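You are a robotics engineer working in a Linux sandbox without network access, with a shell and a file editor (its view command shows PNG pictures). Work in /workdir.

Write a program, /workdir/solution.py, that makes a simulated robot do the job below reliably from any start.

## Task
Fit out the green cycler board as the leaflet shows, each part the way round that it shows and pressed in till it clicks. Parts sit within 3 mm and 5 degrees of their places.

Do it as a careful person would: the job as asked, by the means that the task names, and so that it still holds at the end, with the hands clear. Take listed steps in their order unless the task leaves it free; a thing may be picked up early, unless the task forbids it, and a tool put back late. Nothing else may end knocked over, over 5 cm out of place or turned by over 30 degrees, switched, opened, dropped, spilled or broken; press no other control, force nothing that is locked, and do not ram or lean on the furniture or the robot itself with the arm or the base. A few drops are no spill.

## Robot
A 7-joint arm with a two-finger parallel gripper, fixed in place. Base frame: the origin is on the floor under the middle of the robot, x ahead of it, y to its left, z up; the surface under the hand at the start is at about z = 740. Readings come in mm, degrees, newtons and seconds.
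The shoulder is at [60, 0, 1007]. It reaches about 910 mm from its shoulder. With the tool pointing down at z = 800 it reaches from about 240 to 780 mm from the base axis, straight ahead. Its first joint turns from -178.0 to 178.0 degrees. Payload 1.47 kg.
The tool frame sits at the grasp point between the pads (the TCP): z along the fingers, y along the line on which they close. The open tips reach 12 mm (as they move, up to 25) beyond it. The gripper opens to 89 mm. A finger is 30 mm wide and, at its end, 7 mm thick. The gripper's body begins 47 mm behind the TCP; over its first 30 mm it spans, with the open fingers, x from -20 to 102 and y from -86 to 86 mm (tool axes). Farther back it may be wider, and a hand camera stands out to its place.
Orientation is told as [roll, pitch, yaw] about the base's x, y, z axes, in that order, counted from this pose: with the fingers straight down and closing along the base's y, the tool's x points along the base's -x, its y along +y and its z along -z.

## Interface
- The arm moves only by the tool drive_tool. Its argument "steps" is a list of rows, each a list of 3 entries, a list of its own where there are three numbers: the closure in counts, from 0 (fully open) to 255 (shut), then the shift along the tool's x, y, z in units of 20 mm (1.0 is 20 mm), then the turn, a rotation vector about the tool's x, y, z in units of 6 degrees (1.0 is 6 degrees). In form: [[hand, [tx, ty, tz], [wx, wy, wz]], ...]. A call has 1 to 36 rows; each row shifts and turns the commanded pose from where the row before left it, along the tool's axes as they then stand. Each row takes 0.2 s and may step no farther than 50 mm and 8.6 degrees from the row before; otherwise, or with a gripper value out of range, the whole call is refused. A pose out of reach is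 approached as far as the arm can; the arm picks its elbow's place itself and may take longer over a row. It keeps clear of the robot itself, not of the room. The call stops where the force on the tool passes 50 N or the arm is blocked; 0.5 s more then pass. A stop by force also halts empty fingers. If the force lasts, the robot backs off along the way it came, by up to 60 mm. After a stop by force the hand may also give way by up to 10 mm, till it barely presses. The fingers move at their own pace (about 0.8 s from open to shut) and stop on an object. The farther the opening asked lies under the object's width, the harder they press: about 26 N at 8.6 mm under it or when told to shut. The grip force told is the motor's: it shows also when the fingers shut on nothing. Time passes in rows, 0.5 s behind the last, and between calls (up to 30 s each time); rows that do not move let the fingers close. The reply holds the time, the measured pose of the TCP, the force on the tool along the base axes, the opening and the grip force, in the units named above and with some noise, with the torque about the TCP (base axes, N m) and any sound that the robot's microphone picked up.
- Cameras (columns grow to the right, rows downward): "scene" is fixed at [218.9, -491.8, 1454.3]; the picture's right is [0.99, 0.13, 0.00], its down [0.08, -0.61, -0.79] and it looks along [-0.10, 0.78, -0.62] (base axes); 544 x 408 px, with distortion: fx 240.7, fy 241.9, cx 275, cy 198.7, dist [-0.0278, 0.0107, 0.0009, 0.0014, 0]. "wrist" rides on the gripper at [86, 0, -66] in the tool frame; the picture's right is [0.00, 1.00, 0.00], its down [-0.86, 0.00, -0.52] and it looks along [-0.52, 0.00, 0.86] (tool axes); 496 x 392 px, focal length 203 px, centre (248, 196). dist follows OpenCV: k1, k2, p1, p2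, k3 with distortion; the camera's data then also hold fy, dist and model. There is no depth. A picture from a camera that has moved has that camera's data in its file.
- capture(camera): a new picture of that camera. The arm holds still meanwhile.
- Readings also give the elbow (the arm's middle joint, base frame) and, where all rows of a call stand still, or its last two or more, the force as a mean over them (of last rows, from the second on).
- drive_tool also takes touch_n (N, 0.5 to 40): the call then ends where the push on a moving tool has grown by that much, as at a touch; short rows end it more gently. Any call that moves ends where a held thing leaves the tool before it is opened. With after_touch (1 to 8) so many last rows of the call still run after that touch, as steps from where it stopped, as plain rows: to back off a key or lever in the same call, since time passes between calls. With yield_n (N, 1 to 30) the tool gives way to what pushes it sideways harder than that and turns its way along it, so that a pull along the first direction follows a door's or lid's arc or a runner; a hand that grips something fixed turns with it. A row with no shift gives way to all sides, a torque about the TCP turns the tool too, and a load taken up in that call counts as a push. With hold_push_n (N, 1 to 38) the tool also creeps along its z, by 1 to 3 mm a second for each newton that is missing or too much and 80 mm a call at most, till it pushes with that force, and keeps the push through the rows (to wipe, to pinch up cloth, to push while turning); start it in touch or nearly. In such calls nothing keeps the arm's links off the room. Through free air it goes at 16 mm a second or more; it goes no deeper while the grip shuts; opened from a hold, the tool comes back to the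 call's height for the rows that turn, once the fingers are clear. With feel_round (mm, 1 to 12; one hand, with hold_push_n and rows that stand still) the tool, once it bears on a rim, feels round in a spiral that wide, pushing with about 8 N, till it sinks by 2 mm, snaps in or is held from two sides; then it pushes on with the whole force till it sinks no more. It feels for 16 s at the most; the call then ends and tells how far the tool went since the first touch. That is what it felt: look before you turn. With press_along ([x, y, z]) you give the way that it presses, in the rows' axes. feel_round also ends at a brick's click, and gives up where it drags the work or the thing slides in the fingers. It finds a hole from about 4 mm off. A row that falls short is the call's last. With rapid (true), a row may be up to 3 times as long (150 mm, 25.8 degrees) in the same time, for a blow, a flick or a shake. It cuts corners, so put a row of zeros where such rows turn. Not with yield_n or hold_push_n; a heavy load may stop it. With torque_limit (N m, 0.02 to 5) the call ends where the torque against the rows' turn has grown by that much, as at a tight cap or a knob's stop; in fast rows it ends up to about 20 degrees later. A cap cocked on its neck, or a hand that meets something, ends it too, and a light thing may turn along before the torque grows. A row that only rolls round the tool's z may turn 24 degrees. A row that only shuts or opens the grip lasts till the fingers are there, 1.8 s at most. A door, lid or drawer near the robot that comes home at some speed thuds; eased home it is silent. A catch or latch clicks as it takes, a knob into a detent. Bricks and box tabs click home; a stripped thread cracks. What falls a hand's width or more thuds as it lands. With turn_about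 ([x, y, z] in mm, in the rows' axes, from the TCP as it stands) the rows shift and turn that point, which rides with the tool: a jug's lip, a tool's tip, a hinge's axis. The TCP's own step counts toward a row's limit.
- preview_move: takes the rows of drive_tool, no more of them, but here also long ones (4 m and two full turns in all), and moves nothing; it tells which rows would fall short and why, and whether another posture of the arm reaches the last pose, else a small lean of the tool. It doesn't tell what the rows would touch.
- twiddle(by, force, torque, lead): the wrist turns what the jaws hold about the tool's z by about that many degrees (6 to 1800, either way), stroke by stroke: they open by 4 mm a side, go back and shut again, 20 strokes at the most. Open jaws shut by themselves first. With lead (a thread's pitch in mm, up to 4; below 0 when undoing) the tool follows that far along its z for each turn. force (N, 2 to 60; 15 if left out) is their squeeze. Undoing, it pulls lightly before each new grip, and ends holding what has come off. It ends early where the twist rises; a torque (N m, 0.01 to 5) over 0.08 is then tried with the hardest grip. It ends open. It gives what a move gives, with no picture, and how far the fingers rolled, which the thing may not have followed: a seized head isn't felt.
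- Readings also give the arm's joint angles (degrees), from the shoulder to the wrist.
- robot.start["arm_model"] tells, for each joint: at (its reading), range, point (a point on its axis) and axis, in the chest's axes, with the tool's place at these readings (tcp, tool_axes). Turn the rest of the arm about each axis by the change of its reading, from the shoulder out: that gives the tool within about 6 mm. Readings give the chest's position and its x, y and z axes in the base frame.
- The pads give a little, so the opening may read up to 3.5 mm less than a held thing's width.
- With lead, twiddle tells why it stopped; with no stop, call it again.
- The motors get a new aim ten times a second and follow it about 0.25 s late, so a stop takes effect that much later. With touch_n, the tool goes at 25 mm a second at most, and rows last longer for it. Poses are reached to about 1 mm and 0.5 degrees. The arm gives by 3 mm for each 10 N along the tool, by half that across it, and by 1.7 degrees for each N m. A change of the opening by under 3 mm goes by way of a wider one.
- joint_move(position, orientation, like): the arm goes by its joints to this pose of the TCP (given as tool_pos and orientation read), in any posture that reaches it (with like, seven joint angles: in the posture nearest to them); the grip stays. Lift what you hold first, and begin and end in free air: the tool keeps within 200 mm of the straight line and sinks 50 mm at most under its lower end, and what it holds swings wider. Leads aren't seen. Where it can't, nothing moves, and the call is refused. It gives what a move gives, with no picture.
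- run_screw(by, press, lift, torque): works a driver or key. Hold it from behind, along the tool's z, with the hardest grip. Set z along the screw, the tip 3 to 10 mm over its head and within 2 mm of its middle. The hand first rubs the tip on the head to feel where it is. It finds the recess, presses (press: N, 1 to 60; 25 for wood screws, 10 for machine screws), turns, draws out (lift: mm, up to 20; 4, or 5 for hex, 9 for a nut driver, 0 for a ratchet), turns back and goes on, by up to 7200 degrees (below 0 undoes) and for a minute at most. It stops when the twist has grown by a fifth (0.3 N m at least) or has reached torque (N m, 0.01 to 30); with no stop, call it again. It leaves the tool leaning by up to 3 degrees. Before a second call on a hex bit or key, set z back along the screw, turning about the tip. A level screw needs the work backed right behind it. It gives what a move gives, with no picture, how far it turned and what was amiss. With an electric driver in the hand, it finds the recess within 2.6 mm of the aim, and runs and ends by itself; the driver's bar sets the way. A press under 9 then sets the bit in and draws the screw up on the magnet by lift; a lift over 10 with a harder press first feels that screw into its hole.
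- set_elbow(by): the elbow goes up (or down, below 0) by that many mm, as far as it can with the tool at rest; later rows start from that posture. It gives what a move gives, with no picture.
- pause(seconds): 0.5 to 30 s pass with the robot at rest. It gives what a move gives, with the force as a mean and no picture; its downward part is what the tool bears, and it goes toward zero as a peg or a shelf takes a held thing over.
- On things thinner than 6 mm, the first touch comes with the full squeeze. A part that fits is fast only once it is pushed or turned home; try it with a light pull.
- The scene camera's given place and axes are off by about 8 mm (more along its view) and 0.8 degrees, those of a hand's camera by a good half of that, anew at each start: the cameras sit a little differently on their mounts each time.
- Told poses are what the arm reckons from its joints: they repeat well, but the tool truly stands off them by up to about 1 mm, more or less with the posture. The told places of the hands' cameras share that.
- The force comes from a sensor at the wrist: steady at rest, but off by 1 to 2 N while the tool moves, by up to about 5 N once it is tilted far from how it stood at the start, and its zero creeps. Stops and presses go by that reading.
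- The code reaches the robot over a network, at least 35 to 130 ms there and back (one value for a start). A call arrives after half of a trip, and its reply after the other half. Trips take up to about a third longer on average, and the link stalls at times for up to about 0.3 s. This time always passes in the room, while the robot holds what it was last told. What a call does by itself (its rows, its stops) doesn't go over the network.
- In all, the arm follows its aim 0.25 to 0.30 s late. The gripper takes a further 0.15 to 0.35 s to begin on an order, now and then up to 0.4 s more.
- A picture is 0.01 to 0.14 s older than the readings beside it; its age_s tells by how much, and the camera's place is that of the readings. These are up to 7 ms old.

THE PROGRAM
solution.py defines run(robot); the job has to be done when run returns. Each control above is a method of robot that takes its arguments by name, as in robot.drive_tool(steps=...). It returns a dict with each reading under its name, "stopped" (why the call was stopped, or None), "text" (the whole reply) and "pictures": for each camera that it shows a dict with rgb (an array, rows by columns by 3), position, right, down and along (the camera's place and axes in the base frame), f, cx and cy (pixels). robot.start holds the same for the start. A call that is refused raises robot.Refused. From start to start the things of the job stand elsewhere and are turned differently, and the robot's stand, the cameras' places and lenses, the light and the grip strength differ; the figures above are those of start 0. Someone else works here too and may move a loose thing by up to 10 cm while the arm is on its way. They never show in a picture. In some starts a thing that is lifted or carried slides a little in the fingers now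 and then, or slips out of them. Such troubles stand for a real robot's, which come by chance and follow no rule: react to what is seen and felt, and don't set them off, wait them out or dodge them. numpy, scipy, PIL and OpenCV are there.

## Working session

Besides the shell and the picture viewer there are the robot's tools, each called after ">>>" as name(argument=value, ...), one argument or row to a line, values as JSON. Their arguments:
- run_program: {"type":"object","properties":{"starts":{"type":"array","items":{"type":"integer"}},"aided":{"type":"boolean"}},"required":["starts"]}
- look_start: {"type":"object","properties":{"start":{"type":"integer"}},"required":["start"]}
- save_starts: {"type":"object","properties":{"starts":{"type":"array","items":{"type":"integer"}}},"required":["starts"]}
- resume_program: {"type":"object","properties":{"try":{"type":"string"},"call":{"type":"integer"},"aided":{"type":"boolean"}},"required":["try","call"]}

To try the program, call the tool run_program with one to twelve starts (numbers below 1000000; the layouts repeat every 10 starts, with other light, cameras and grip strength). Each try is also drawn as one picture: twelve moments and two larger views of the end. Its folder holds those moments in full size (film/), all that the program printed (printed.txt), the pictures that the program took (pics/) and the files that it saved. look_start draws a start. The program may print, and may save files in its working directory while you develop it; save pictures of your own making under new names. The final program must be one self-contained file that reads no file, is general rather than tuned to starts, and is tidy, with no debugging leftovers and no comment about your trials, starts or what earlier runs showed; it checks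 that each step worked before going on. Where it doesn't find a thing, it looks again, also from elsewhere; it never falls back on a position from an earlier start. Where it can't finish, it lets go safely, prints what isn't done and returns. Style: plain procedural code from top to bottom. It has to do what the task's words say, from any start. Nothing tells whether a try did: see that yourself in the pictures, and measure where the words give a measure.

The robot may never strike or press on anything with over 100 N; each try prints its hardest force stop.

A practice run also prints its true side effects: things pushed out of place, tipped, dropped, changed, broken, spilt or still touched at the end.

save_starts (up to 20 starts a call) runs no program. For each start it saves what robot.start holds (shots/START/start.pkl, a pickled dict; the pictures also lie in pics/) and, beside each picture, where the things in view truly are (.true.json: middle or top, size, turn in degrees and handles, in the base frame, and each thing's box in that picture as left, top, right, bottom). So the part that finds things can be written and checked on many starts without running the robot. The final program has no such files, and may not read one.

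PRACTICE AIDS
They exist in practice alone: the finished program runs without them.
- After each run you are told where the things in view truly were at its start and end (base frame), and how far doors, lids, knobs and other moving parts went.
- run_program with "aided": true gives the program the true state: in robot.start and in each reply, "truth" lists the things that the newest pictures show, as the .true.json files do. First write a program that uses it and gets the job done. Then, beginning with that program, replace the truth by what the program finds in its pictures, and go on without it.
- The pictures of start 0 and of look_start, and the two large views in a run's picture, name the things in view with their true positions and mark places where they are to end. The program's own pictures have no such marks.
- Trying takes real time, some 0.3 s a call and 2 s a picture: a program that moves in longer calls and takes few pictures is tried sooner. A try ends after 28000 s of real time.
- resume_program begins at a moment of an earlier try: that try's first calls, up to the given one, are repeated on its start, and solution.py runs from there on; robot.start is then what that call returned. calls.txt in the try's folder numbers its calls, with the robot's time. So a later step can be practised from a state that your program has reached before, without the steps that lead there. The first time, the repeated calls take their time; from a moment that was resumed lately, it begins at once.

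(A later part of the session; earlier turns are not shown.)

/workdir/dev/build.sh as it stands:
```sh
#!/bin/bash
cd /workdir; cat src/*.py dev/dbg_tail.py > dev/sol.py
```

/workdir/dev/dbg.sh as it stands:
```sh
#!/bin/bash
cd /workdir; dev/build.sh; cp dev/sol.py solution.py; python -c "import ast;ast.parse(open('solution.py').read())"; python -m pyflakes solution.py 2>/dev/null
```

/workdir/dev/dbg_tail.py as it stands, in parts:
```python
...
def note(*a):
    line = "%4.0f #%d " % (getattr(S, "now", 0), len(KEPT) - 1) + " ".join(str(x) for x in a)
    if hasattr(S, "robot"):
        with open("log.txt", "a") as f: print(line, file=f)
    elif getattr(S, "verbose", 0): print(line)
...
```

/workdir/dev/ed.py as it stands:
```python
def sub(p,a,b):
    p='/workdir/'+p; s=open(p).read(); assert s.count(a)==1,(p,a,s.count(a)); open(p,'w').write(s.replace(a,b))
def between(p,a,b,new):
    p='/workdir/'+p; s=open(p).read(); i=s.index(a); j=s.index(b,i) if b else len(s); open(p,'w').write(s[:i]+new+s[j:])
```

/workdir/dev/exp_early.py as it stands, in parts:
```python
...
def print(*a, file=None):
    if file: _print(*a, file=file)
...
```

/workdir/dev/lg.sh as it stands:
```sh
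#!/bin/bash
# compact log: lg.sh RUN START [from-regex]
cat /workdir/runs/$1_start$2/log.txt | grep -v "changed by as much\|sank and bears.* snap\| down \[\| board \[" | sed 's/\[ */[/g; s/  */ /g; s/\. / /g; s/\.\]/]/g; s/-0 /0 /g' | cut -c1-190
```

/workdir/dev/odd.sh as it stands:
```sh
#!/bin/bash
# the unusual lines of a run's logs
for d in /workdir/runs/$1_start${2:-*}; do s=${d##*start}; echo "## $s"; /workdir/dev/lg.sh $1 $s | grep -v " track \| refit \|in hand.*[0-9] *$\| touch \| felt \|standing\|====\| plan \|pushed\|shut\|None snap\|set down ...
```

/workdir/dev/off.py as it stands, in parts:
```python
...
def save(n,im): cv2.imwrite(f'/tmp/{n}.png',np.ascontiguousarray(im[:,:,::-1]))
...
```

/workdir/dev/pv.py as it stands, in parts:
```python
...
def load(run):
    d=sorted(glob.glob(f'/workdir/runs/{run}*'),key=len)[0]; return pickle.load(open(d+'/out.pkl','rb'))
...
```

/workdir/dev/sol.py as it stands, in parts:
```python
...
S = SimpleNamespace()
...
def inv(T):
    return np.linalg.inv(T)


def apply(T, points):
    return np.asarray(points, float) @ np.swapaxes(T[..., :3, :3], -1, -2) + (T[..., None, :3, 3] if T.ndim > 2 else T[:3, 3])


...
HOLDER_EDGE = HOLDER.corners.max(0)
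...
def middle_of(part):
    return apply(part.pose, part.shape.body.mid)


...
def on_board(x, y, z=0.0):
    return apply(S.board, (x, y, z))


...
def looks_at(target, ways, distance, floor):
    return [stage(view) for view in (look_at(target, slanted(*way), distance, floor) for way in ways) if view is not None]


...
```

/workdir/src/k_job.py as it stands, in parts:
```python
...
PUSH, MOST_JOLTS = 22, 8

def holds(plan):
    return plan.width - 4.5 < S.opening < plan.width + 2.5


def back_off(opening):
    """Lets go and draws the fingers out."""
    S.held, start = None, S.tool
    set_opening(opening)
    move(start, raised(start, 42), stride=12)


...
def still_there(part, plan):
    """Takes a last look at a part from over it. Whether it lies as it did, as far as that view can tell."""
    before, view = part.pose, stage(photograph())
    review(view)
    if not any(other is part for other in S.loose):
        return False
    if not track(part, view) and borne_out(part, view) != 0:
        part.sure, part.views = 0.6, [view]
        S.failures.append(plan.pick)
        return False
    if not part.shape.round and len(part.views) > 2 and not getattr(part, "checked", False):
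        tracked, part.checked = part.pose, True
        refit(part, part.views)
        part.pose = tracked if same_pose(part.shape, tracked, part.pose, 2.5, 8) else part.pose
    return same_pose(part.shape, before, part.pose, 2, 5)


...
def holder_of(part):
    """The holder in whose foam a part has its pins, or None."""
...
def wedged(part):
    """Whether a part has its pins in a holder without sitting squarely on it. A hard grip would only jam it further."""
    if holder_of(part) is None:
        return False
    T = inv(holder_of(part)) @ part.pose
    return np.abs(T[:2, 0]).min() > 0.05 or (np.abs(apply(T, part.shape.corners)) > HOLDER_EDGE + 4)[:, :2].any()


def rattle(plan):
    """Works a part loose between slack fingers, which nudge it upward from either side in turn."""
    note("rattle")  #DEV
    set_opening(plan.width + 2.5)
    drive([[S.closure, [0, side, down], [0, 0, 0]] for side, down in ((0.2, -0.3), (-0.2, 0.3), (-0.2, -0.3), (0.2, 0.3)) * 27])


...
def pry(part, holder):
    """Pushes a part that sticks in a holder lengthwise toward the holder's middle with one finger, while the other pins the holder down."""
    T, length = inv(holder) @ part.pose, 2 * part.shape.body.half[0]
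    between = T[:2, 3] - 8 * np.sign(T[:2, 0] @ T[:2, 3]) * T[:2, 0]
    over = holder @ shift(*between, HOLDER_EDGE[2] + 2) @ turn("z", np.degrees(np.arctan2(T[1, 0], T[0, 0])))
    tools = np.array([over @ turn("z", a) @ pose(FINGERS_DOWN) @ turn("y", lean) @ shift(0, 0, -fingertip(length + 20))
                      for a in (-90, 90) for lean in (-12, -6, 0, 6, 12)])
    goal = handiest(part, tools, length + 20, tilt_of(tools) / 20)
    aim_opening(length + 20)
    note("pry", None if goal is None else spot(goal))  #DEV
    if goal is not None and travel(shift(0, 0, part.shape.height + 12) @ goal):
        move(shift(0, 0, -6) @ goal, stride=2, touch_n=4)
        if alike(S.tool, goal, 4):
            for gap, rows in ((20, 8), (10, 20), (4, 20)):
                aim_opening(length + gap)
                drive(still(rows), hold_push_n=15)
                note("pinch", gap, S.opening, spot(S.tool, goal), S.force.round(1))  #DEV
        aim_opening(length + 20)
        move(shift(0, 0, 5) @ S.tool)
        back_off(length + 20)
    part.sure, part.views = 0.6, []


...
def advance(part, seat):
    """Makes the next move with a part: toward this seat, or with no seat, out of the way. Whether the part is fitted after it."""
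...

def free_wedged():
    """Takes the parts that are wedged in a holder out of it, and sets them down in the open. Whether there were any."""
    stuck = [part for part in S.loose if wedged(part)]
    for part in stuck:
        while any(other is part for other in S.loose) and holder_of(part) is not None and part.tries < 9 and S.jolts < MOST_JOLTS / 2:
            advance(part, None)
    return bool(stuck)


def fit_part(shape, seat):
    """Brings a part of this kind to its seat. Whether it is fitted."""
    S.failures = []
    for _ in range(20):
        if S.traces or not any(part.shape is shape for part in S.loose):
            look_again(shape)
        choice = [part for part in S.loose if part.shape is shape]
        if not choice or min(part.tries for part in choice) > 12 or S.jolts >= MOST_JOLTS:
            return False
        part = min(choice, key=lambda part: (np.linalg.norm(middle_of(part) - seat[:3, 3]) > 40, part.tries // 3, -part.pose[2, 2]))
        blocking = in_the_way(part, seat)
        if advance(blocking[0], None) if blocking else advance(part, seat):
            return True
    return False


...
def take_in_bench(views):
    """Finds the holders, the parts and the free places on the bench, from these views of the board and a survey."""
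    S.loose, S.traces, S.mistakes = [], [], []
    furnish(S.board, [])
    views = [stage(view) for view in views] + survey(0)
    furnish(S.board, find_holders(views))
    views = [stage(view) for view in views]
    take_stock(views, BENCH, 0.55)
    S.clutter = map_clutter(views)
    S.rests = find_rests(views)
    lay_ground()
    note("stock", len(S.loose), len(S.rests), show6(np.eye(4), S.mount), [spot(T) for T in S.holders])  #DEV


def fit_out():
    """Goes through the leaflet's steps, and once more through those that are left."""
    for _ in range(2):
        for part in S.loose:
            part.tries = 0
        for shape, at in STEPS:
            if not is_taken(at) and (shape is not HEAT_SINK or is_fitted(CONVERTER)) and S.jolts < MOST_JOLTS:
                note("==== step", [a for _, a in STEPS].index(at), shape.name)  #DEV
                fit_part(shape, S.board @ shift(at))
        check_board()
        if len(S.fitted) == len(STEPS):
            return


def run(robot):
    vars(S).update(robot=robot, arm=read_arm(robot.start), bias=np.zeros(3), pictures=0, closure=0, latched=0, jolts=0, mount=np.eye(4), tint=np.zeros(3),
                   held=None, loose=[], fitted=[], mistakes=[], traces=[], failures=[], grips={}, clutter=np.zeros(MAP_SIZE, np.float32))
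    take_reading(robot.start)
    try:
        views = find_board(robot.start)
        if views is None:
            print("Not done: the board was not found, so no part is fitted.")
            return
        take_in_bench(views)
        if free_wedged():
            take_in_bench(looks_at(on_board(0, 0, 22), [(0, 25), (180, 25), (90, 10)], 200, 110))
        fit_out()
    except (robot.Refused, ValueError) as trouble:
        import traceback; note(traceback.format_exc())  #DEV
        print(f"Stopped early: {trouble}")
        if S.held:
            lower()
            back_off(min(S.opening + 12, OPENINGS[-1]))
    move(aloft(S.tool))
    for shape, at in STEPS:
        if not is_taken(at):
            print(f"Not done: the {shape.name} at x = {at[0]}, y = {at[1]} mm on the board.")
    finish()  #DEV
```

```bash
cd /workdir; grep -nE "==== step|conv|rattle|pry|lifted|hang|stock|held thing|lost" runs/070_start101/log.txt | grep -vE "refit" | cut -c1-175 | awk -F: '{ $1=""; print}' | grep -vE "==== step ([0-9]|10|11) " | head -70; ls runs/070_start101/film | tail -4; ls dev
```

```text
  122 #20 stock 17 30 [ 0.8 -3.2  6.3  0.2 -0.3  0.8] ['[-277.  -22.   -0.] t0 y0', '[280. -22.   0.] t0 y-1']
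  166 #22 plan converter 4.9 rest [328.  79.  17.] t1 y-86 tilt 11.0 10.0 [46. 46.] carry 0.7 press 1.4
  182 #23 rattle
  236 #26 plan converter 4.9 rest [328.  72.  17.] t1 y-86 tilt 10.0 10.0 [46. 46.] carry 0.7 press 1.4
  252 #27 rattle
  306 #30 plan converter 4.8 rest [328.  74.  17.] t1 y-86 tilt 1.0 0.0 [46. 46.] carry 0.7 press 1.8
  329 #31 lifted [ 0. -0.  0.] 35.5 [ 0.4 -1.  -4. ] 0.11
  334 #31 hang [0.1 0.5 0.3] 0.0
  362 #34 pry [326.  64.  35.] t180 y-177
  375 #34    > stopped in row 17  F changed by as much as was asked None [-0.3  0.5  1.4] 77.5
  421 #37 plan converter 4.7 rest [325.  68.  17.] t1 y-87 tilt 1.0 0.0 [46. 46.] carry 0.5 press 1.0
  441 #38 lifted [ 0. -0.  0.] 35.9 [-0.1  0.3 -4. ] 0.51
  446 #38 hang [0.1 0.7 0.2] 0.0
  475 #41 pry [324.  62.  35.] t180 y-177
  489 #41    > stopped in row 17  F changed by as much as was asked None [0.  0.4 1. ] 78.1
  542 #45 plan converter 4.7 rest [322.  66.  18.] t0 y-86 tilt 0.0 0.0 [68. 68.] carry 0.6 press 1.0
  550 #46 lost red knob [340. -51.  17.] t3 y-123
  562 #46 lifted [ 0. -0.  0.] 58.3 [-0.1  0.3 -2.4] 0.49
  568 #46 hang [ 1.2  1.2 -1.5] 58.3
  619 #50 pry [323.  54.  35.] t180 y-177
  628 #50    > stopped in row 17  F changed by as much as was asked None [-0.4  0.3  1.4] 78.1
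  682 #54 plan converter 4.8 rest [323.  60.  17.] t0 y-88 tilt 0.0 0.0 [68. 68.] carry 0.7 press 1.2
  698 #55    > stopped in row 11  the held thing left the tool None [0.  0.8 0. ] 19.2
  797 #73 stock 17 36 [ 0.8 -3.2  6.3  0.2 -0.3  0.8] ['[-277.  -22.    0.] t0 y0', '[288. -40.   0.] t0 y177']
  861 #75    > stopped in row 7  F changed by as much as was asked None [ 0.6  1.1 -1.1] 26.8
  910 #78    > stopped in row 7  F changed by as much as was asked None [ 0.2  0.4 -1.7] 26.8
  952 #81    > stopped in row 7  F changed by as much as was asked None [ 0.9  0.7 -1.5] 26.8
  993 #84    > stopped in row 7  F changed by as much as was asked None [ 1.5  0.8 -1.4] 27.2
 1033 #87    > stopped in row 6  F changed by as much as was asked None [-0.1  0.8  0.8] 31.9
 1079 #90    > stopped in row 7  F changed by as much as was asked None [ 1.4  1.6 -1.9] 28.9
 1112 #92 lifted [-3.6 -3.6 -0. ] 28.9 [ 0.  -0.2 -0.3] 0.04
 1114 #92 lifted [-3.6 -3.6 -0. ] 28.9 [-0.1  0.1 -0.4] 0.02
 1123 #93    > stopped in row 6  F changed by as much as was asked None [-0.1  1.1  0.7] 28.9
 1170 #96    > stopped in row 7  F changed by as much as was asked None [ 0.7  1.7 -1.5] 28.9
 1203 #98 lifted [-3.4  3.4 -0. ] 29.6 [ 0.   0.2 -0.1] 0.03
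 1205 #98 lifted [-3.4  3.4 -0. ] 29.6 [-0.3  0.2 -0.4] 0.08
 1212 #99    > stopped in row 5  F changed by as much as was asked None [0.6 0.2 0.7] 29.6
 1245 #102    > stopped in row 8  F changed by as much as was asked None [ 0.9  1.7 -0.1] 28.9
 1289 #105    > stopped in row 6  F changed by as much as was asked None [0.4 0.9 0.5] 31.9
 1336 #108    > stopped in row 9  F changed by as much as was asked None [ 1.6  1.8 -0.3] 28.9
 1382 #111    > stopped in row 8  F changed by as much as was asked snap [0.9 1.3 0.8] 16.7
 1396 #113 lost terminal block [  49. -137.    8.] t1 y-27
 1437 #117 lifted [ 0. -0.  0.] 22.0 [ 0.2 -0.9  0.1] 0.14
 1450 #118    > stopped in row 8  F changed by as much as was asked snap [ 1.2  0.7 -2.2] 22.0
 1490 #121    > stopped in row 8  F changed by as much as was asked snap [ 1.5  0.7 -2.1] 17.3
 1544 #124    > stopped in row 5  F changed by as much as was asked None [ 0.2 -1.3  2. ] 22.4
 1607 #130 ==== step 12 converter
 1607 #130 plan converter 1.1 seat [326.  60.  17.] t1 y-88 tilt 1.0 0.0 [46. 46.] carry 0.6 press 1.1
 1622 #131 rattle
 1666 #133 plan converter 1.1 seat [327.  64.  17.] t0 y-88 tilt 0.0 0.0 [46. 46.] carry 0.6 press 1.1
 1684 #134 rattle
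 1748 #138 plan converter 1.1 seat [327.  65.  18.] t1 y-89 tilt 1.0 0.0 [46. 46.] carry 0.6 press 1.1
 1769 #139    > stopped in row 11  the held thing left the tool None [1.  0.5 0.1] 0.0
 1797 #142 pry [328.  58.  35.] t180 y-179
 1810 #142    > stopped in row 17  F changed by as much as was asked None [0.2 0.6 1.4] 77.5
 1863 #146 plan converter 1.1 seat [328.  62.  17.] t0 y-89 tilt 0.0 0.0 [46. 46.] carry 0.6 press 1.1
 1895 #148    > stopped in row 6  F changed by as much as was asked None [ 1.5  1.2 -0.8] 35.9
 1903 #149 ==== step 13 heat sink
 1984 #155    > stopped in row 5  F changed by as much as was asked None [ 0.7 -0.1  1.6] 34.0
 2023 #158    > stopped in row 5  F changed by as much as was asked None [1.3 1.4 0.8] 34.0
 2035 #159 ==== step 14 display
 2073 #161    > stopped in row 7  F changed by as much as was asked None [ 1.5  0.3 -0.1] 56.0
 2082 #162 ==== step 15 red knob
 2402 #194    > stopped in row 18  F changed by as much as was asked None [0.5 0.6 1.9] 15.2
 2406 #194 lost red knob [  72. -116.   10.] t81 y45
 2491 #203    > stopped in row 9  F changed by as much as was asked snap [1.1 1.5 1.8] 19.2
 2496 #204 ==== step 16 white knob
 2562 #210    > stopped in row 4  F changed by as much as was asked None [1.2 1.2 0.9] 19.6
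08_1326s.png
09_1718s.png
10_2117s.png
11_2595s.png
base.py
build.sh
cal.pkl
dbg.sh
dbg_tail.py
dims.py
dims2.py
drops.py
dry.py
ed.py
ex.sh
exp_conv.py
exp_draw.py
exp_early.py
exp_hang.py
exp_head.py
exp_lever.py
exp_milk.py
exp_pinch.py
exp_pinch2.py
exp_pry.py
exp_rattle.py
exp_rattle2.py
exp_rattle3.py
exp_rattle4.py
exp_res.py
exp_resume.py
exp_stuck.py
felt.py
final.sh
fromraw.py
ihset.py
inhand.py
inst.pkl
inst2.pkl
kin.py
lg.sh
mkexp.sh
mkworlds.py
mosaic.py
odd.sh
off.py
onboard.py
plans.py
pv.py
raw.py
rel.py
replan.py
slides.py
sol.py
stock.py
truth.pkl
util.py
v.py
why.py
world0.pkl
world1.pkl
world2.pkl
world3.pkl
world4.pkl
world5.pkl
world6.pkl
world7.pkl
world8.pkl
world9.pkl
```

```bash
cd /workdir; sed -n '/step 15/,$p' runs/070_start101/log.txt | cut -c1-165; grep -E "refit red knob|refit white knob" runs/070_start101/log.txt | head -3
```

```text
2082 #162 ==== step 15 red knob
2087 #163 refit red knob 5 [ 298. -163.   10.] t92 y10 c0.66 e0.63 lead 0.02
2096 #164 refit red knob 5 [ 298. -163.   10.] t92 y-59 c0.79 e0.66 lead 0.05
2102 #165 refit red knob 5 [ 298. -163.   10.] t91 y178 c0.83 e0.70 lead 0.03
2110 #166 refit red knob 5 [ 298. -163.   10.] t91 y-37 c0.84 e0.75 lead 0.04
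2110 #166 plan red knob 17.1 rest [ 298. -163.   10.] t91 y-37 tilt 61.0 30.0 [30. 30.] carry 3.5 press 11.5
2119 #167 track [-0.1 -0.2  0.1  0.4] c0.80 e0.54
2129 #167 shut 0.0 19.8 [1.5 1.1 0.7]
2145 #168 refit red knob 1 [ 295. -161.    9.] t53 y178 c0.87 e0.67 lead 0.07
2153 #169 refit red knob 2 [ 295. -160.   10.] t57 y173 c0.70 e0.51 lead 0.11
2153 #169 pinch red knob [ 295. -160.   10.] t57 y173 2.2 w20 tilt 15
2164 #170 track [-0.1  0.3  0.   0.3] c0.82 e0.63
2171 #170 shut 0.0 20.0 [1.9 0.6 3.4]
2181 #171 refit red knob 1 [ 300. -178.   18.] t114 y169 c0.86 e0.67 lead 0.03
2189 #172 refit red knob 2 [ 302. -168.    2.] t9 y45 c0.83 e0.51 lead 0.01
2195 #173 refit red knob 3 [ 304. -159.   10.] t94 y129 c0.88 e0.77 lead 0.05
2203 #174 refit red knob 4 [ 303. -158.    8.] t79 y172 c0.81 e0.53 lead 0.03
2203 #174 pinch red knob [ 303. -158.    8.] t79 y172 3.7 w20 tilt 30
2212 #175 track [-0.1 -0.2 -0.2  0.1] c0.91 e0.61
2221 #175 shut 14.1 20.0 [1.1 0.  3.7]
2231 #176 refit red knob 1 [ 298. -160.    9.] t65 y52 c0.92 e0.68 lead 0.04
2239 #177 refit red knob 2 [ 298. -160.    9.] t62 y44 c0.76 e0.57 lead 0.03
2245 #178 refit red knob 3 [ 298. -160.    9.] t67 y86 c0.68 e0.45 lead 0.05
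2253 #179 refit red knob 4 [ 296. -175.   15.] t113 y62 c0.65 e0.39 lead 0.00
2253 #179 pinch red knob [ 296. -175.   15.] t113 y62 3.1 w20 tilt 30
2262 #180 track [ 0.  -0.2 -0.   0.1] c0.44 e0.31
2268 #181 refit red knob 2 [ 296. -176.   15.] t114 y175 c0.57 e0.48 lead 0.00
2276 #182 refit red knob 3 [ 298. -160.    9.] t64 y-7 c0.70 e0.51 lead 0.00
2282 #183 refit red knob 4 [ 297. -160.    9.] t62 y-5 c0.72 e0.43 lead 0.03
2290 #184 refit red knob 5 [ 297. -158.    9.] t79 y-3 c0.76 e0.44 lead 0.01
2290 #184 pinch red knob [ 297. -158.    9.] t79 y-3 5.2 w20 tilt 30
2304 #185 track [0.3 0.  0.1 0.1] c0.79 e0.51
2310 #185 shut 14.4 20.0 [0.7 0.9 4.4]
2321 #186 refit red knob 1 [ 294. -175.   16.] t115 y-79 c0.85 e0.59 lead 0.01
2329 #187 refit red knob 2 [ 294. -168.    2.] t18 y98 c0.81 e0.51 lead 0.03
2334 #188 refit red knob 3 [ 293. -157.    9.] t76 y-4 c0.80 e0.49 lead 0.05
2343 #189 refit red knob 4 [ 293. -174.   11.] t99 y-6 c0.76 e0.51 lead 0.01
2343 #189 pinch red knob [ 293. -174.   11.] t99 y-6 None
2352 #190 refit red knob 5 [ 294. -157.   10.] t93 y179 c0.84 e0.67 lead 0.04
2360 #191 refit red knob 5 [ 294. -157.   10.] t93 y178 c0.85 e0.68 lead 0.06
2366 #192 refit red knob 5 [ 294. -167.    2.] t13 y-3 c0.62 e0.37 lead 0.17
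2375 #193 refit red knob 5 [ 294. -158.    9.] t75 y55 c0.78 e0.50 lead 0.02
2375 #193 pinch red knob [ 294. -158.    9.] t75 y55 6.5 w20 tilt 30
2383 #194 track [-0.1  0.1  0.1  0.2] c0.77 e0.46
2389 #194 shut 15.6 20.0 [1.  1.5 0.5]
2402 #194    > stopped in row 18: F changed by as much as was asked None [0.5 0.6 1.9] 15.2
2406 #194 lost red knob [  72. -116.   10.] t81 y45
2424 #198 refit red knob 4 [  72. -115.    9.] t88 y-126 c0.66 e0.71 lead 0.06
2433 #199 refit red knob 5 [  72. -115.    9.] t89 y179 c0.68 e0.67 lead 0.06
2439 #200 refit red knob 5 [  72. -114.   10.] t92 y47 c0.76 e0.71 lead 0.06
2448 #201 refit red knob 5 [  72. -114.   10.] t92 y49 c0.77 e0.72 lead 0.06
2448 #201 plan red knob 9.9 seat [  72. -114.   10.] t92 y49 tilt 32.0 60.0 [30. 30.] carry 1.3 press 4.1
2458 #202 track [0.1 0.5 0.6 0.5] c0.35 e0.57
2483 #203 in hand [-0.2  0.  -0.2] c0.37 e0.30 [-4.   0.2  3.9] c0.42 e0.33 [-1.9  0.2  3.3] c0.62 e0.37 0.3 1 
2491 #203    > stopped in row 9: F changed by as much as was asked snap [1.1 1.5 1.8] 19.2
2491 #203 touch [ 0.2  0.4  0.9 -0.4  0.   0.3] [1.1 1.5 1.8] 1
2496 #204 standing [   0.     0.     0.5 -180. ] c0.57 e0.46
2496 #204 ==== step 16 white knob
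2503 #205 refit white knob 5 [ 275. -184.   11.] t92 y-7 c0.59 e0.46 lead 0.01
2512 #206 refit white knob 5 [ 274. -166.   10.] t90 y176 c0.64 e0.48 lead 0.05
2518 #207 refit white knob 5 [ 274. -166.   10.] t91 y176 c0.74 e0.53 lead 0.05
2526 #208 refit white knob 5 [ 273. -166.    9.] t87 y178 c0.88 e0.64 lead 0.06
2526 #208 plan white knob 4.8 seat [ 273. -166.    9.] t87 y178 tilt 57.0 30.0 [29.8 30. ] carry 1.1 press 2.4
2534 #209 track [0.4 0.3 0.2 0.5] c1.00 e0.54
2555 #210 in hand [0.2 0.  0.1] c-0.06 e0.21 [-3.3 -0.1  3.9] c-0.03 e0.47 [-5.3 -0.   5.2] c-0.02 e0.44 0.7 0 
2562 #210    > stopped in row 4: F changed by as much as was asked None [1.2 1.2 0.9] 19.6
2562 #210 touch [-0.1 -0.2 11.5 -0.  -0.1  0.4] [1.2 1.2 0.9] 0
2568 #210    > stopped in row 10: it sank and bears again, or is held from two sides snap [1.3 1.2 0.7] 19.2
2568 #210 felt [-1.4  0.1 -0.2  0.3  1.2  0.1] [1.3 1.2 0.7] 1
2573 #211 standing [ 0.1  0.1 -0.2 -0. ] c0.63 e0.72
2594 #214 checked 17 17
2595 #214 end; cpu 232 fitted 17
2087 #163 refit red knob 5 [ 298. -163.   10.] t92 y10 c0.66 e0.63 lead 0.02
2096 #164 refit red knob 5 [ 298. -163.   10.] t92 y-59 c0.79 e0.66 lead 0.05
2102 #165 refit red knob 5 [ 298. -163.   10.] t91 y178 c0.83 e0.70 lead 0.03
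```

```bash
cd /workdir; python - <<'E'
import sys; sys.path.insert(0,'dev')
from ed import *
between('src/k_job.py','def free_wedged():','def fit_part(shape, seat):','''def lies_on(holder, point):
    return (np.abs(apply(inv(holder), point)) < HOLDER_EDGE)[:2].all()


def free_wedged():
    """Takes each part that is wedged in a holder off it, after the parts that could be shaken off that holder, and sets them down elsewhere."""
    for part, holder in [(part, holder_of(part)) for part in S.loose if wedged(part)]:
        S.rests = [rest for rest in S.rests if not lies_on(holder, rest)]
        for mover, most in [(other, 3) for other in S.loose if holder_of(other) is None] + [(part, 9)]:
            while is_loose(mover) and lies_on(holder, middle_of(mover)) and mover.tries < most and S.jolts < MOST_JOLTS / 2:
                advance(mover, None)


''')
sub('src/k_job.py','''    if not any(other is part for other in S.loose):
        return False
''','''    if not is_loose(part):
        return False
''')
sub('src/k_job.py','''def holds(plan):''','''def is_loose(part):
    return any(other is part for other in S.loose)


def holds(plan):''')
sub('src/k_job.py','''    S.loose, S.traces, S.mistakes = [], [], []
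''','''    S.loose, S.traces, S.mistakes, S.shaken = [], [], [], False
''')
sub('src/k_job.py','''    note("rattle")  #DEV
''','''    note("rattle")  #DEV
    S.shaken = True
''')
sub('src/k_job.py','''        back_off(length + 20)
    part.sure, part.views = 0.6, []
''','''        back_off(length + 20)
    part.sure, part.views, S.shaken = 0.6, [], True
''')
sub('src/k_job.py','''        if free_wedged():
            take_in_bench(looks_at(on_board(0, 0, 22), [(0, 25), (180, 25), (90, 10)], 200, 110))
''','''        free_wedged()
''')
sub('src/k_job.py','''                note("==== step", [a''','''                if S.shaken:
                    take_in_bench(looks_at(on_board(0, 0, 22), [(0, 25), (180, 25), (90, 10)], 200, 110))
                note("==== step", [a''')
sub('src/k_job.py','''    """Goes through the leaflet's steps, and once more through those that are left."""''','''    """Goes through the leaflet's steps, and once more through those that are left. After a holder has been shaken, it surveys the bench anew."""''')
E
python - <<'E'
from PIL import Image
import glob
ims=[]
for s in (101,103,95,96,97):
    f=sorted(glob.glob(f'/workdir/runs/070_start{s}/film/*.png'))[-1]; ims.append(Image.open(f).convert('RGB'))
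print([i.size for i in ims]); print(Image.open('/workdir/runs/070_start101/film.png').size)
E
```

```text
[(640, 400), (640, 400), (640, 400), (640, 400), (640, 400)]
(1280, 1000)
```

```bash
cd /workdir; cat > dev/ends.py <<'E'
import sys,glob
from PIL import Image, ImageDraw
ds=[d for a in sys.argv[1:] for d in sorted(glob.glob(f'/workdir/runs/{a}_start*'))]
W=Image.new('RGB',(400*min(len(ds),3),220*((len(ds)+2)//3)))
for k,d in enumerate(ds):
    f=sorted(glob.glob(d+'/pics/*wrist*.png'),key=lambda f:int(f.split('/')[-1].split('_')[0]))[-1]
    im=Image.open(f).convert('RGB').crop((48,40,448,260)); ImageDraw.Draw(im).text((3,3),d.split('/')[-1],fill='yellow'); W.paste(im,(400*(k%3),220*(k//3)))
W.save('/tmp/a.png')
E
python dev/ends.py 070
```

```text
(no output)
```

View /tmp/a.png

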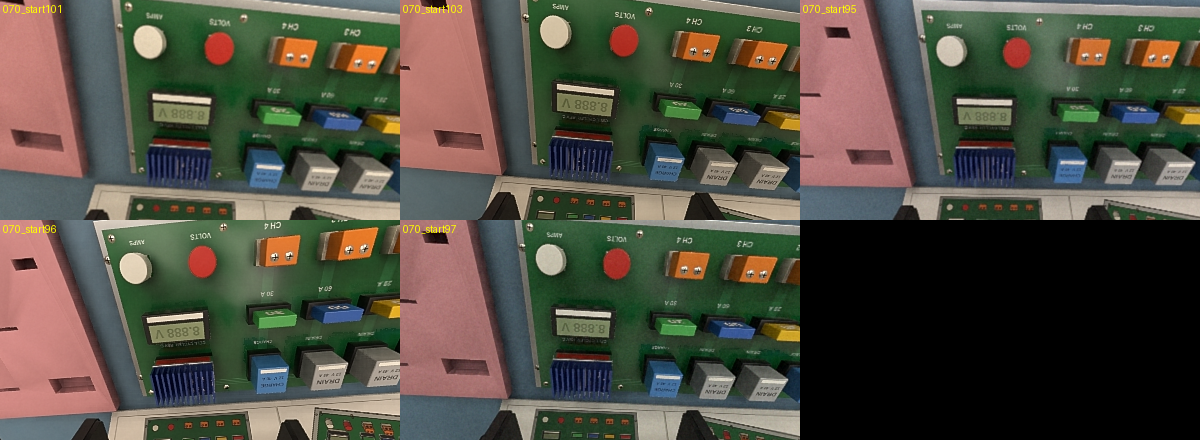

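```bash
cd /workdir; dev/dbg.sh
```

```text
(no output)
```

>>> run_program(
  starts=[111,98,99,80,82],
)

```text
start 111: the program ran to its end; ended at 2001 s after 1194 calls; force stops 0; side effects: none; picture: runs/071_start111/film.png
truly, at the start (base frame, mm): blue relay middle [334.0, 633.0, 758.0], turned 33.0 degrees; red fuse middle [397.0, 209.0, 744.0], turned -90.0 degrees; terminal block middle [775.0, 19.0, 753.0], turned -172.0 degrees; grey relay middle [145.0, 472.0, 758.0], turned -175.0 degrees; yellow fuse middle [377.0, 254.0, 748.0], turned -26.0 degrees; terminal block middle [369.0, 157.0, 753.0], turned -145.0 degrees; grey relay middle [325.0, 197.0, 758.0], turned 172.0 degrees; blue fuse middle [377.0, 395.0, 748.0], turned -168.0 degrees; terminal block middle [431.0, 139.0, 753.0], turned -72.0 degrees; blue relay middle [279.0, 271.0, 758.0], turned 164.0 degrees; green fuse middle [384.0, 544.0, 744.0], turned -112.0 degrees; terminal block middle [493.0, 94.0, 753.0], turned -147.0 degrees; converter module middle [781.0, 95.0, 760.0], turned -131.0 degrees; display module middle [508.0, 16.0, 750.0], turned -59.0 degrees; red knob middle [698.0, -6.0, 765.0], turned -10.0 degrees; white knob middle [665.0, -25.0, 765.0], turned -27.0 degrees
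truly, at the end (base frame, mm): blue relay middle [542.0, 285.0, 776.0], turned -45.0 degrees; red fuse middle [399.0, 353.0, 774.0], turned 135.0 degrees; terminal block middle [401.0, 285.0, 771.0], turned -45.0 degrees; grey relay middle [507.0, 320.0, 776.0], turned -45.0 degrees; yellow fuse middle [434.0, 318.0, 774.0], turned 135.0 degrees; terminal block middle [472.0, 214.0, 771.0], turned -45.0 degrees; grey relay middle [472.0, 356.0, 776.0], turned -45.0 degrees; blue fuse middle [470.0, 283.0, 774.0], turned 135.0 degrees; terminal block middle [366.0, 320.0, 771.0], turned -45.0 degrees; blue relay middle [436.0, 391.0, 776.0], turned -45.0 degrees; green fuse middle [505.0, 247.0, 774.0], turned -45.0 degrees; terminal block middle [436.0, 250.0, 771.0], turned -45.0 degrees; converter module middle [600.0, 230.0, 768.0], turned -45.0 degrees; display module middle [563.0, 192.0, 768.0], turned -45.0 degrees; red knob middle [512.0, 177.0, 772.0], turned 58.0 degrees; white knob middle [547.0, 141.0, 772.0], turned -165.0 degrees

start 98: the program ran to its end; ended at 1067 s after 738 calls; force stops 0; side effects: none; picture: runs/071_start98/film.png
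truly, at the start (base frame, mm): blue relay middle [412.0, 619.0, 758.0], turned 93.0 degrees; red fuse middle [330.0, 271.0, 744.0], turned 174.0 degrees; terminal block middle [894.0, 145.0, 753.0], turned 88.0 degrees; grey relay middle [414.0, 445.0, 758.0], turned -131.0 degrees; yellow fuse middle [353.0, 219.0, 744.0], turned -52.0 degrees; terminal block middle [565.0, -48.0, 753.0], turned 59.0 degrees; grey relay middle [370.0, 400.0, 758.0], turned -125.0 degrees; blue fuse middle [190.0, 328.0, 744.0], turned 48.0 degrees; terminal block middle [780.0, 24.0, 753.0], turned -126.0 degrees; blue relay middle [194.0, 507.0, 758.0], turned 18.0 degrees; green fuse middle [96.0, 504.0, 744.0], turned -138.0 degrees; terminal block middle [624.0, -104.0, 753.0], turned 86.0 degrees; converter module middle [519.0, 86.0, 750.0], turned -139.0 degrees; display module middle [777.0, 152.0, 755.0], turned 31.0 degrees; red knob middle [650.0, 220.0, 764.0], turned 112.0 degrees; white knob middle [450.0, 66.0, 748.0], turned 81.0 degrees
truly, at the end (base frame, mm): blue relay middle [542.0, 285.0, 776.0], turned -44.0 degrees; red fuse middle [399.0, 353.0, 774.0], turned 135.0 degrees; terminal block middle [436.0, 250.0, 771.0], turned -45.0 degrees; grey relay middle [471.0, 355.0, 776.0], turned -45.0 degrees; yellow fuse middle [434.0, 318.0, 774.0], turned 135.0 degrees; terminal block middle [472.0, 214.0, 771.0], turned -45.0 degrees; grey relay middle [507.0, 321.0, 776.0], turned -45.0 degrees; blue fuse middle [469.0, 283.0, 774.0], turned 135.0 degrees; terminal block middle [366.0, 320.0, 771.0], turned -45.0 degrees; blue relay middle [436.0, 391.0, 776.0], turned -45.0 degrees; green fuse middle [505.0, 247.0, 774.0], turned 135.0 degrees; terminal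 block middle [401.0, 285.0, 771.0], turned -45.0 degrees; converter module middle [600.0, 230.0, 768.0], turned -45.0 degrees; display module middle [563.0, 192.0, 768.0], turned -45.0 degrees; red knob middle [512.0, 177.0, 772.0], turned -96.0 degrees; white knob middle [547.0, 141.0, 772.0], turned -19.0 degrees

start 99: the program ran to its end; ended at 1326 s after 884 calls; force stops 0; side effects: none; picture: runs/071_start99/film.png
truly, at the start (base frame, mm): blue relay middle [375.0, 136.0, 753.0], turned 117.0 degrees; red fuse middle [336.0, 367.0, 745.0], turned 44.0 degrees; terminal block middle [616.0, -147.0, 753.0], turned 27.0 degrees; grey relay middle [294.0, 614.0, 758.0], turned 84.0 degrees; yellow fuse middle [254.0, 248.0, 744.0], turned 147.0 degrees; terminal block middle [307.0, 194.0, 753.0], turned -69.0 degrees; grey relay middle [214.0, 558.0, 758.0], turned -24.0 degrees; blue fuse middle [134.0, 323.0, 744.0], turned 15.0 degrees; terminal block middle [658.0, -108.0, 748.0], turned 27.0 degrees; blue relay middle [100.0, 446.0, 755.0], turned 132.0 degrees; green fuse middle [429.0, 563.0, 744.0], turned -156.0 degrees; terminal block middle [821.0, 171.0, 753.0], turned 32.0 degrees; converter module middle [442.0, 105.0, 754.0], turned -115.0 degrees; display module middle [517.0, 59.0, 754.0], turned -175.0 degrees; red knob middle [499.0, 138.0, 764.0], turned 42.0 degrees; white knob middle [577.0, 91.0, 750.0], turned 56.0 degrees
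truly, at the end (base frame, mm): blue relay middle [507.0, 250.0, 776.0], turned -46.0 degrees; red fuse middle [363.0, 318.0, 774.0], turned 135.0 degrees; terminal block middle [366.0, 250.0, 771.0], turned -45.0 degrees; grey relay middle [472.0, 285.0, 776.0], turned -45.0 degrees; yellow fuse middle [399.0, 283.0, 774.0], turned 135.0 degrees; terminal block middle [330.0, 285.0, 771.0], turned -45.0 degrees; grey relay middle [436.0, 320.0, 776.0], turned -45.0 degrees; blue fuse middle [434.0, 247.0, 774.0], turned 135.0 degrees; terminal block middle [436.0, 179.0, 771.0], turned -45.0 degrees; blue relay middle [401.0, 356.0, 776.0], turned -46.0 degrees; green fuse middle [470.0, 212.0, 774.0], turned 135.0 degrees; terminal block middle [401.0, 214.0, 771.0], turned -45.0 degrees; converter module middle [565.0, 194.0, 768.0], turned -45.0 degrees; display module middle [528.0, 157.0, 768.0], turned -45.0 degrees; red knob middle [477.0, 141.0, 772.0], turned 127.0 degrees; white knob middle [512.0, 106.0, 772.0], turned 31.0 degrees

start 80: the program ran to its end; ended at 1217 s after 850 calls; force stops 0; side effects: none; picture: runs/071_start80/film.png
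truly, at the start (base frame, mm): blue relay middle [356.0, 183.0, 758.0], turned -150.0 degrees; terminal block middle [413.0, 34.0, 753.0], turned -2.0 degrees; grey relay middle [234.0, 299.0, 758.0], turned 116.0 degrees; yellow fuse middle [429.0, 125.0, 747.0], turned -2.0 degrees; terminal block middle [702.0, 127.0, 751.0], turned -126.0 degrees; grey relay middle [269.0, 182.0, 758.0], turned 54.0 degrees; blue fuse middle [343.0, 646.0, 744.0], turned 179.0 degrees; terminal block middle [772.0, 214.0, 753.0], turned 15.0 degrees; blue relay middle [363.0, 563.0, 758.0], turned 97.0 degrees; green fuse middle [78.0, 477.0, 744.0], turned -49.0 degrees; terminal block middle [259.0, 251.0, 753.0], turned 84.0 degrees; converter module middle [623.0, 112.0, 760.0], turned -48.0 degrees; display module middle [371.0, 89.0, 750.0], turned 111.0 degrees; red knob middle [387.0, 237.0, 764.0], turned 146.0 degrees; white knob middle [399.0, 321.0, 764.0], turned -23.0 degrees; heat sink middle [541.0, 136.0, 751.0], turned 46.0 degrees
truly, at the end (base frame, mm): blue relay middle [365.0, 391.0, 776.0], turned -45.0 degrees; red fuse middle [328.0, 354.0, 774.0], turned -45.0 degrees; terminal block middle [330.0, 285.0, 771.0], turned -45.0 degrees; grey relay middle [436.0, 320.0, 776.0], turned -45.0 degrees; yellow fuse middle [363.0, 318.0, 774.0], turned 135.0 degrees; terminal block middle [401.0, 214.0, 771.0], turned -45.0 degrees; grey relay middle [401.0, 356.0, 776.0], turned -45.0 degrees; blue fuse middle [399.0, 283.0, 774.0], turned 135.0 degrees; terminal block middle [366.0, 250.0, 771.0], turned -45.0 degrees; blue relay middle [472.0, 285.0, 776.0], turned -45.0 degrees; green fuse middle [434.0, 247.0, 774.0], turned 135.0 degrees; terminal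 block middle [295.0, 320.0, 771.0], turned -45.0 degrees; converter module middle [530.0, 230.0, 768.0], turned -45.0 degrees; display module middle [492.0, 192.0, 769.0], turned -44.0 degrees; red knob middle [441.0, 177.0, 772.0], turned -120.0 degrees; white knob middle [477.0, 141.0, 772.0], turned -160.0 degrees

start 82: the program ran to its end; ended at 1432 s after 914 calls; force stops 0; side effects: none; picture: runs/071_start82/film.png
truly, at the start (base frame, mm): blue relay middle [430.0, 118.0, 758.0], turned -175.0 degrees; red fuse middle [216.0, 311.0, 744.0], turned -93.0 degrees; terminal block middle [514.0, 40.0, 753.0], turned 15.0 degrees; grey relay middle [299.0, 251.0, 758.0], turned -131.0 degrees; yellow fuse middle [169.0, 339.0, 744.0], turned -37.0 degrees; terminal block middle [484.0, 70.0, 753.0], turned -7.0 degrees; grey relay middle [337.0, 362.0, 758.0], turned 130.0 degrees; blue fuse middle [387.0, 584.0, 744.0], turned 129.0 degrees; terminal block middle [718.0, -35.0, 753.0], turned -82.0 degrees; blue relay middle [153.0, 479.0, 758.0], turned 89.0 degrees; green fuse middle [122.0, 413.0, 744.0], turned 142.0 degrees; terminal block middle [382.0, 225.0, 753.0], turned 136.0 degrees; converter module middle [699.0, 144.0, 760.0], turned -45.0 degrees; display module middle [606.0, 147.0, 752.0], turned 52.0 degrees; red knob middle [533.0, 175.0, 764.0], turned -107.0 degrees; white knob middle [499.0, 276.0, 764.0], turned -49.0 degrees
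truly, at the end (base frame, mm): blue relay middle [542.0, 285.0, 776.0], turned -45.0 degrees; red fuse middle [399.0, 353.0, 774.0], turned 135.0 degrees; terminal block middle [472.0, 214.0, 771.0], turned -45.0 degrees; grey relay middle [472.0, 356.0, 776.0], turned -45.0 degrees; yellow fuse middle [434.0, 318.0, 774.0], turned 135.0 degrees; terminal block middle [401.0, 285.0, 771.0], turned -45.0 degrees; grey relay middle [507.0, 320.0, 776.0], turned -46.0 degrees; blue fuse middle [470.0, 283.0, 774.0], turned 135.0 degrees; terminal block middle [436.0, 250.0, 771.0], turned -45.0 degrees; blue relay middle [436.0, 391.0, 776.0], turned -45.0 degrees; green fuse middle [505.0, 247.0, 774.0], turned 135.0 degrees; terminal block middle [366.0, 320.0, 771.0], turned -45.0 degrees; converter module middle [600.0, 230.0, 768.0], turned -45.0 degrees; display module middle [563.0, 192.0, 769.0], turned -44.0 degrees; red knob middle [512.0, 177.0, 772.0], turned 85.0 degrees; white knob middle [547.0, 141.0, 772.0], turned -169.0 degrees
```

```bash
cd /workdir; for s in 111 98 99 80 82; do tail -n1 runs/071_start$s/log.txt; cat runs/071_start$s/printed.txt; done; dev/odd.sh 071 "*" 25 | grep -v "pinch [0-9]\|checked\|end; cpu"; python dev/ends.py 071
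```

```text
2001 #151 end; cpu 181 fitted 17
1067 #88 end; cpu 93 fitted 17
1326 #103 end; cpu 97 fitted 17
1217 #102 end; cpu 101 fitted 17
1432 #114 end; cpu 142 fitted 17
## 111
 271 #30 pinch converter [328 79 17] t1 y-86 0.5 w58 tilt 15
 294 #31 rattle
 357 #35 pinch converter [312 79 17] t1 y-85 0.3 w58 tilt 0
 374 #36 rattle
 440 #40 pinch converter [311 79 18] t0 y-88 0.2 w36 tilt 0
 512 #45 pry [310 72 35] t180 y-179
 578 #49 pinch converter [309 76 19] t0 y-89 0.2 w58 tilt 0
 753 #50 lost converter [83 -116 18] t1 y-90
 998 #76 in hand [0.1 0.1 0.1] c0.81 e0.43 [-1.5 -0.1 4 ] c0.88 e0.46 [1.9 0.5 -1 ] c0.83 e0.77 1.8 0 slid
1273 #94 in hand [0 -0.1 0 ] c0.21 e0.27 [-1.3 0 3.9] c0.44 e0.58 [-2.3 0 4.4] c0.58 e0.82 2.1 0 slid
## 80
 162 #21 lost red knob [-1 -49 16] t2 y121
## 82
 235 #25 in hand [0.1 -0.1 0.1] c0.70 e0.14 [-2.2 0.2 4 ] c0.74 e0.26 [-1.8 0.1 2.5] c0.73 e0.55 1.4 0 slid
1228 #98 in hand [0.3 0 0.2] c-0.13 e0.32 [-2.7 -0.1 3.9] c0.69 e0.56 [-6.4 -0.2 7.6] c1.49 e0.57 0.9 10 far
## 98
## 99
```

```bash
cd /workdir; sed -n '1,/step 0/p' runs/071_start111/log.txt | cut -c1-175; python - <<'E'
import pickle,numpy as np
o=pickle.load(open('/workdir/runs/071_start111/out.pkl','rb')); B=np.linalg.inv(o['board'])
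print([tuple((B@np.r_[r,1])[:3].round().astype(int).tolist()) for r in o['rests']])
E
```

```text
 127 #20 stock 17 29 [ 4.6 -0.2  7.2 -0.3 -0.4 -0.3] ['[-277.  -21.    0.] t0 y-0', '[280. -23.   0.] t0 y179']
 127 #20 plan white knob 5.2 rest [332. -88.  17.] t2 y38 tilt 2.0 0.0 [29.8 30. ] carry 0.7 press 1.5
 164 #21 track [ 0.  -0.1 -0.   0.2] c0.67 e0.53
 187 #22 in hand [ 0.  -0.2  0.1] c0.32 e0.37 [-3.9 -0.1  4. ] c0.40 e0.24 [-5.8 -0.2  4.8] c0.41 e0.33 0.3 0 
 191 #22    > stopped in row 6: F changed by as much as was asked None [ 0.2 -0.4  0.4] 20.1
 191 #22 set down [ 0.  -0.3 -0. ] [ 0.2 -0.4  0.4]
 196 #23 track [-0.1 -0.   0.1  0.2] c0.46 e0.82
 203 #24 refit red knob 5 [339. -51.  17.] t2 y-22 c0.78 e0.54 lead 0.09
 212 #25 refit red knob 5 [339. -51.  16.] t3 y-157 c0.82 e0.56 lead 0.09
 224 #26 refit red knob 5 [340. -50.  17.] t4 y121 c0.91 e0.57 lead 0.09
 233 #27 refit red knob 5 [341. -51.  16.] t3 y-143 c0.89 e0.60 lead 0.09
 233 #27 plan red knob 5.2 rest [341. -51.  16.] t3 y-143 tilt 3.0 0.0 [30. 30.] carry 0.7 press 1.6
 240 #28 track [-0.2 -0.1 -0.   0.2] c0.82 e0.55
 262 #29 in hand [-0.   0.1 -0. ] c0.82 e0.30 [-4.4 -0.   4. ] c0.89 e0.41 [-2.9 -0.   2.3] c0.85 e0.70 0.3 0 
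 266 #29    > stopped in row 6: F changed by as much as was asked None [ 0.3 -0.6  0.4] 19.7
 266 #29 set down [ 0.4 -0.3  0.2] [ 0.3 -0.6  0.4]
 271 #30 track [ 0.   0.1 -0.1  0.3] c0.93 e0.49
 271 #30 pinch converter [328.  79.  17.] t1 y-86 0.5 w58 tilt 15
 286 #31 track [-1.   0.6  0.8  0.3] c0.95 e0.77
 286 #31 refit converter 5 [328.  79.  17.] t1 y-85 c0.96 e0.52 lead 0.09
 294 #31 rattle
 329 #32 refit converter 1 [312.  79.  18.] t1 y-85 c0.83 e0.79 lead 0.10
 337 #33 refit converter 2 [312.  79.  17.] t1 y-85 c1.04 e0.60 lead 0.09
 348 #34 refit converter 3 [312.  79.  17.] t1 y-85 c1.00 e0.63 lead 0.10
 357 #35 refit converter 4 [312.  79.  17.] t1 y-85 c0.97 e0.63 lead 0.09
 357 #35 pinch converter [312.  79.  17.] t1 y-85 0.3 w58 tilt 0
 369 #36 track [-0.  -0.5  0.3  0.6] c0.79 e0.73
 374 #36 rattle
 412 #37 refit converter 1 [311.  79.  19.] t1 y-88 c0.88 e0.82 lead 0.04
 421 #38 refit converter 2 [311.  79.  18.] t0 y-88 c1.06 e0.64 lead 0.09
 431 #39 refit converter 3 [311.  79.  18.] t0 y-88 c1.01 e0.64 lead 0.09
 440 #40 refit converter 4 [311.  79.  18.] t0 y-88 c0.98 e0.65 lead 0.10
 440 #40 pinch converter [311.  79.  18.] t0 y-88 0.2 w36 tilt 0
 455 #41 track [ 0.  -0.2  0.3  0.9] c0.90 e0.77
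 468 #41 lifted [ 0. -0.  0.] 36.0 [ 0.2  0.2 -3.7] 0.50
 474 #41 hang [ 0.4 -0.4  0. ] 0.0
 484 #42 refit converter 1 [310.  80.  18.] t1 y-89 c0.89 e0.78 lead 0.06
 492 #43 refit converter 2 [309.  80.  17.] t1 y-89 c1.07 e0.60 lead 0.09
 504 #44 refit converter 3 [309.  80.  17.] t1 y-89 c1.02 e0.62 lead 0.10
 512 #45 refit converter 4 [309.  80.  17.] t1 y-89 c0.97 e0.64 lead 0.09
 512 #45 pry [310.  72.  35.] t180 y-179
 522 #45    > stopped in row 17: F changed by as much as was asked None [-0.1 -0.5  1.1] 77.9
 525 #45 pinch 20 80.9 [ 0.7 -0.4  4.4  0.8 -0.4  0.4] [-6.  -0.9 15.2]
 530 #45 pinch 10 69.7 [-0.1  1.2  0.4  0.7 -0.6  0.2] [-2.4 -0.4 14.6]
 535 #45 pinch 4 64.9 [ 0.4  1.4 -0.1  0.4 -0.7  0.3] [-2.8 -0.4 15.8]
 549 #46 refit converter 1 [309.  76.  20.] t0 y-89 c0.88 e0.85 lead 0.02
 558 #47 refit converter 2 [309.  76.  20.] t0 y-89 c1.05 e0.67 lead 0.10
 570 #48 refit converter 3 [309.  75.  20.] t0 y-89 c1.01 e0.68 lead 0.09
 578 #49 refit converter 4 [309.  76.  19.] t0 y-89 c0.98 e0.69 lead 0.09
 578 #49 pinch converter [309.  76.  19.] t0 y-89 0.2 w58 tilt 0
 590 #50 track [ 0.  -0.2  0.1  0.6] c1.23 e0.58
 603 #50 lifted [ 0. -0.  0.] 58.1 [-0.2  0.5 -4.2] 0.48
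 609 #50 hang [ 1.3  0.7 -1.4] 58.1
 665 #50 hang [ 0.2 -0.3 -3.6] 58.1
 721 #50 hang [ 0.1 -0.4 -3.2] 58.1
 748 #50    > stopped in row 15: F changed by as much as was asked None [ 0.  -1.   0.9] 58.1
 753 #50 lost converter [  83. -116.   18.] t1 y-90
 850 #68 stock 17 27 [ 4.6 -0.2  7.2 -0.3 -0.4 -0.3] ['[265. -22.   0.] t0 y175', '[-277.  -21.    0.] t0 y-0']
 850 #68 ==== step 0 blue relay
[(-108, -140, 0), (288, -92, 17), (-324, -80, 17), (-288, -80, 17), (-276, -44, 17), (288, -44, 17), (-324, -32, 17), (-240, -32, 17), (216, -32, 17), (312, -8, 17), (216, 4, 17), (252, 16, 17), (288, 28, 17), (-276, 40, 17), (-324, 136, 0), (324, 136, 0), (-324, 172, 0), (-288, 172, 0), (-252, 172, 0), (336, 172, 0), (-360, 196, 0), (-324, 208, 0), (-288, 208, 0), (-252, 208, 0), (324, 208, 0), (-360, 232, 0), (288, 232, 0)]
```

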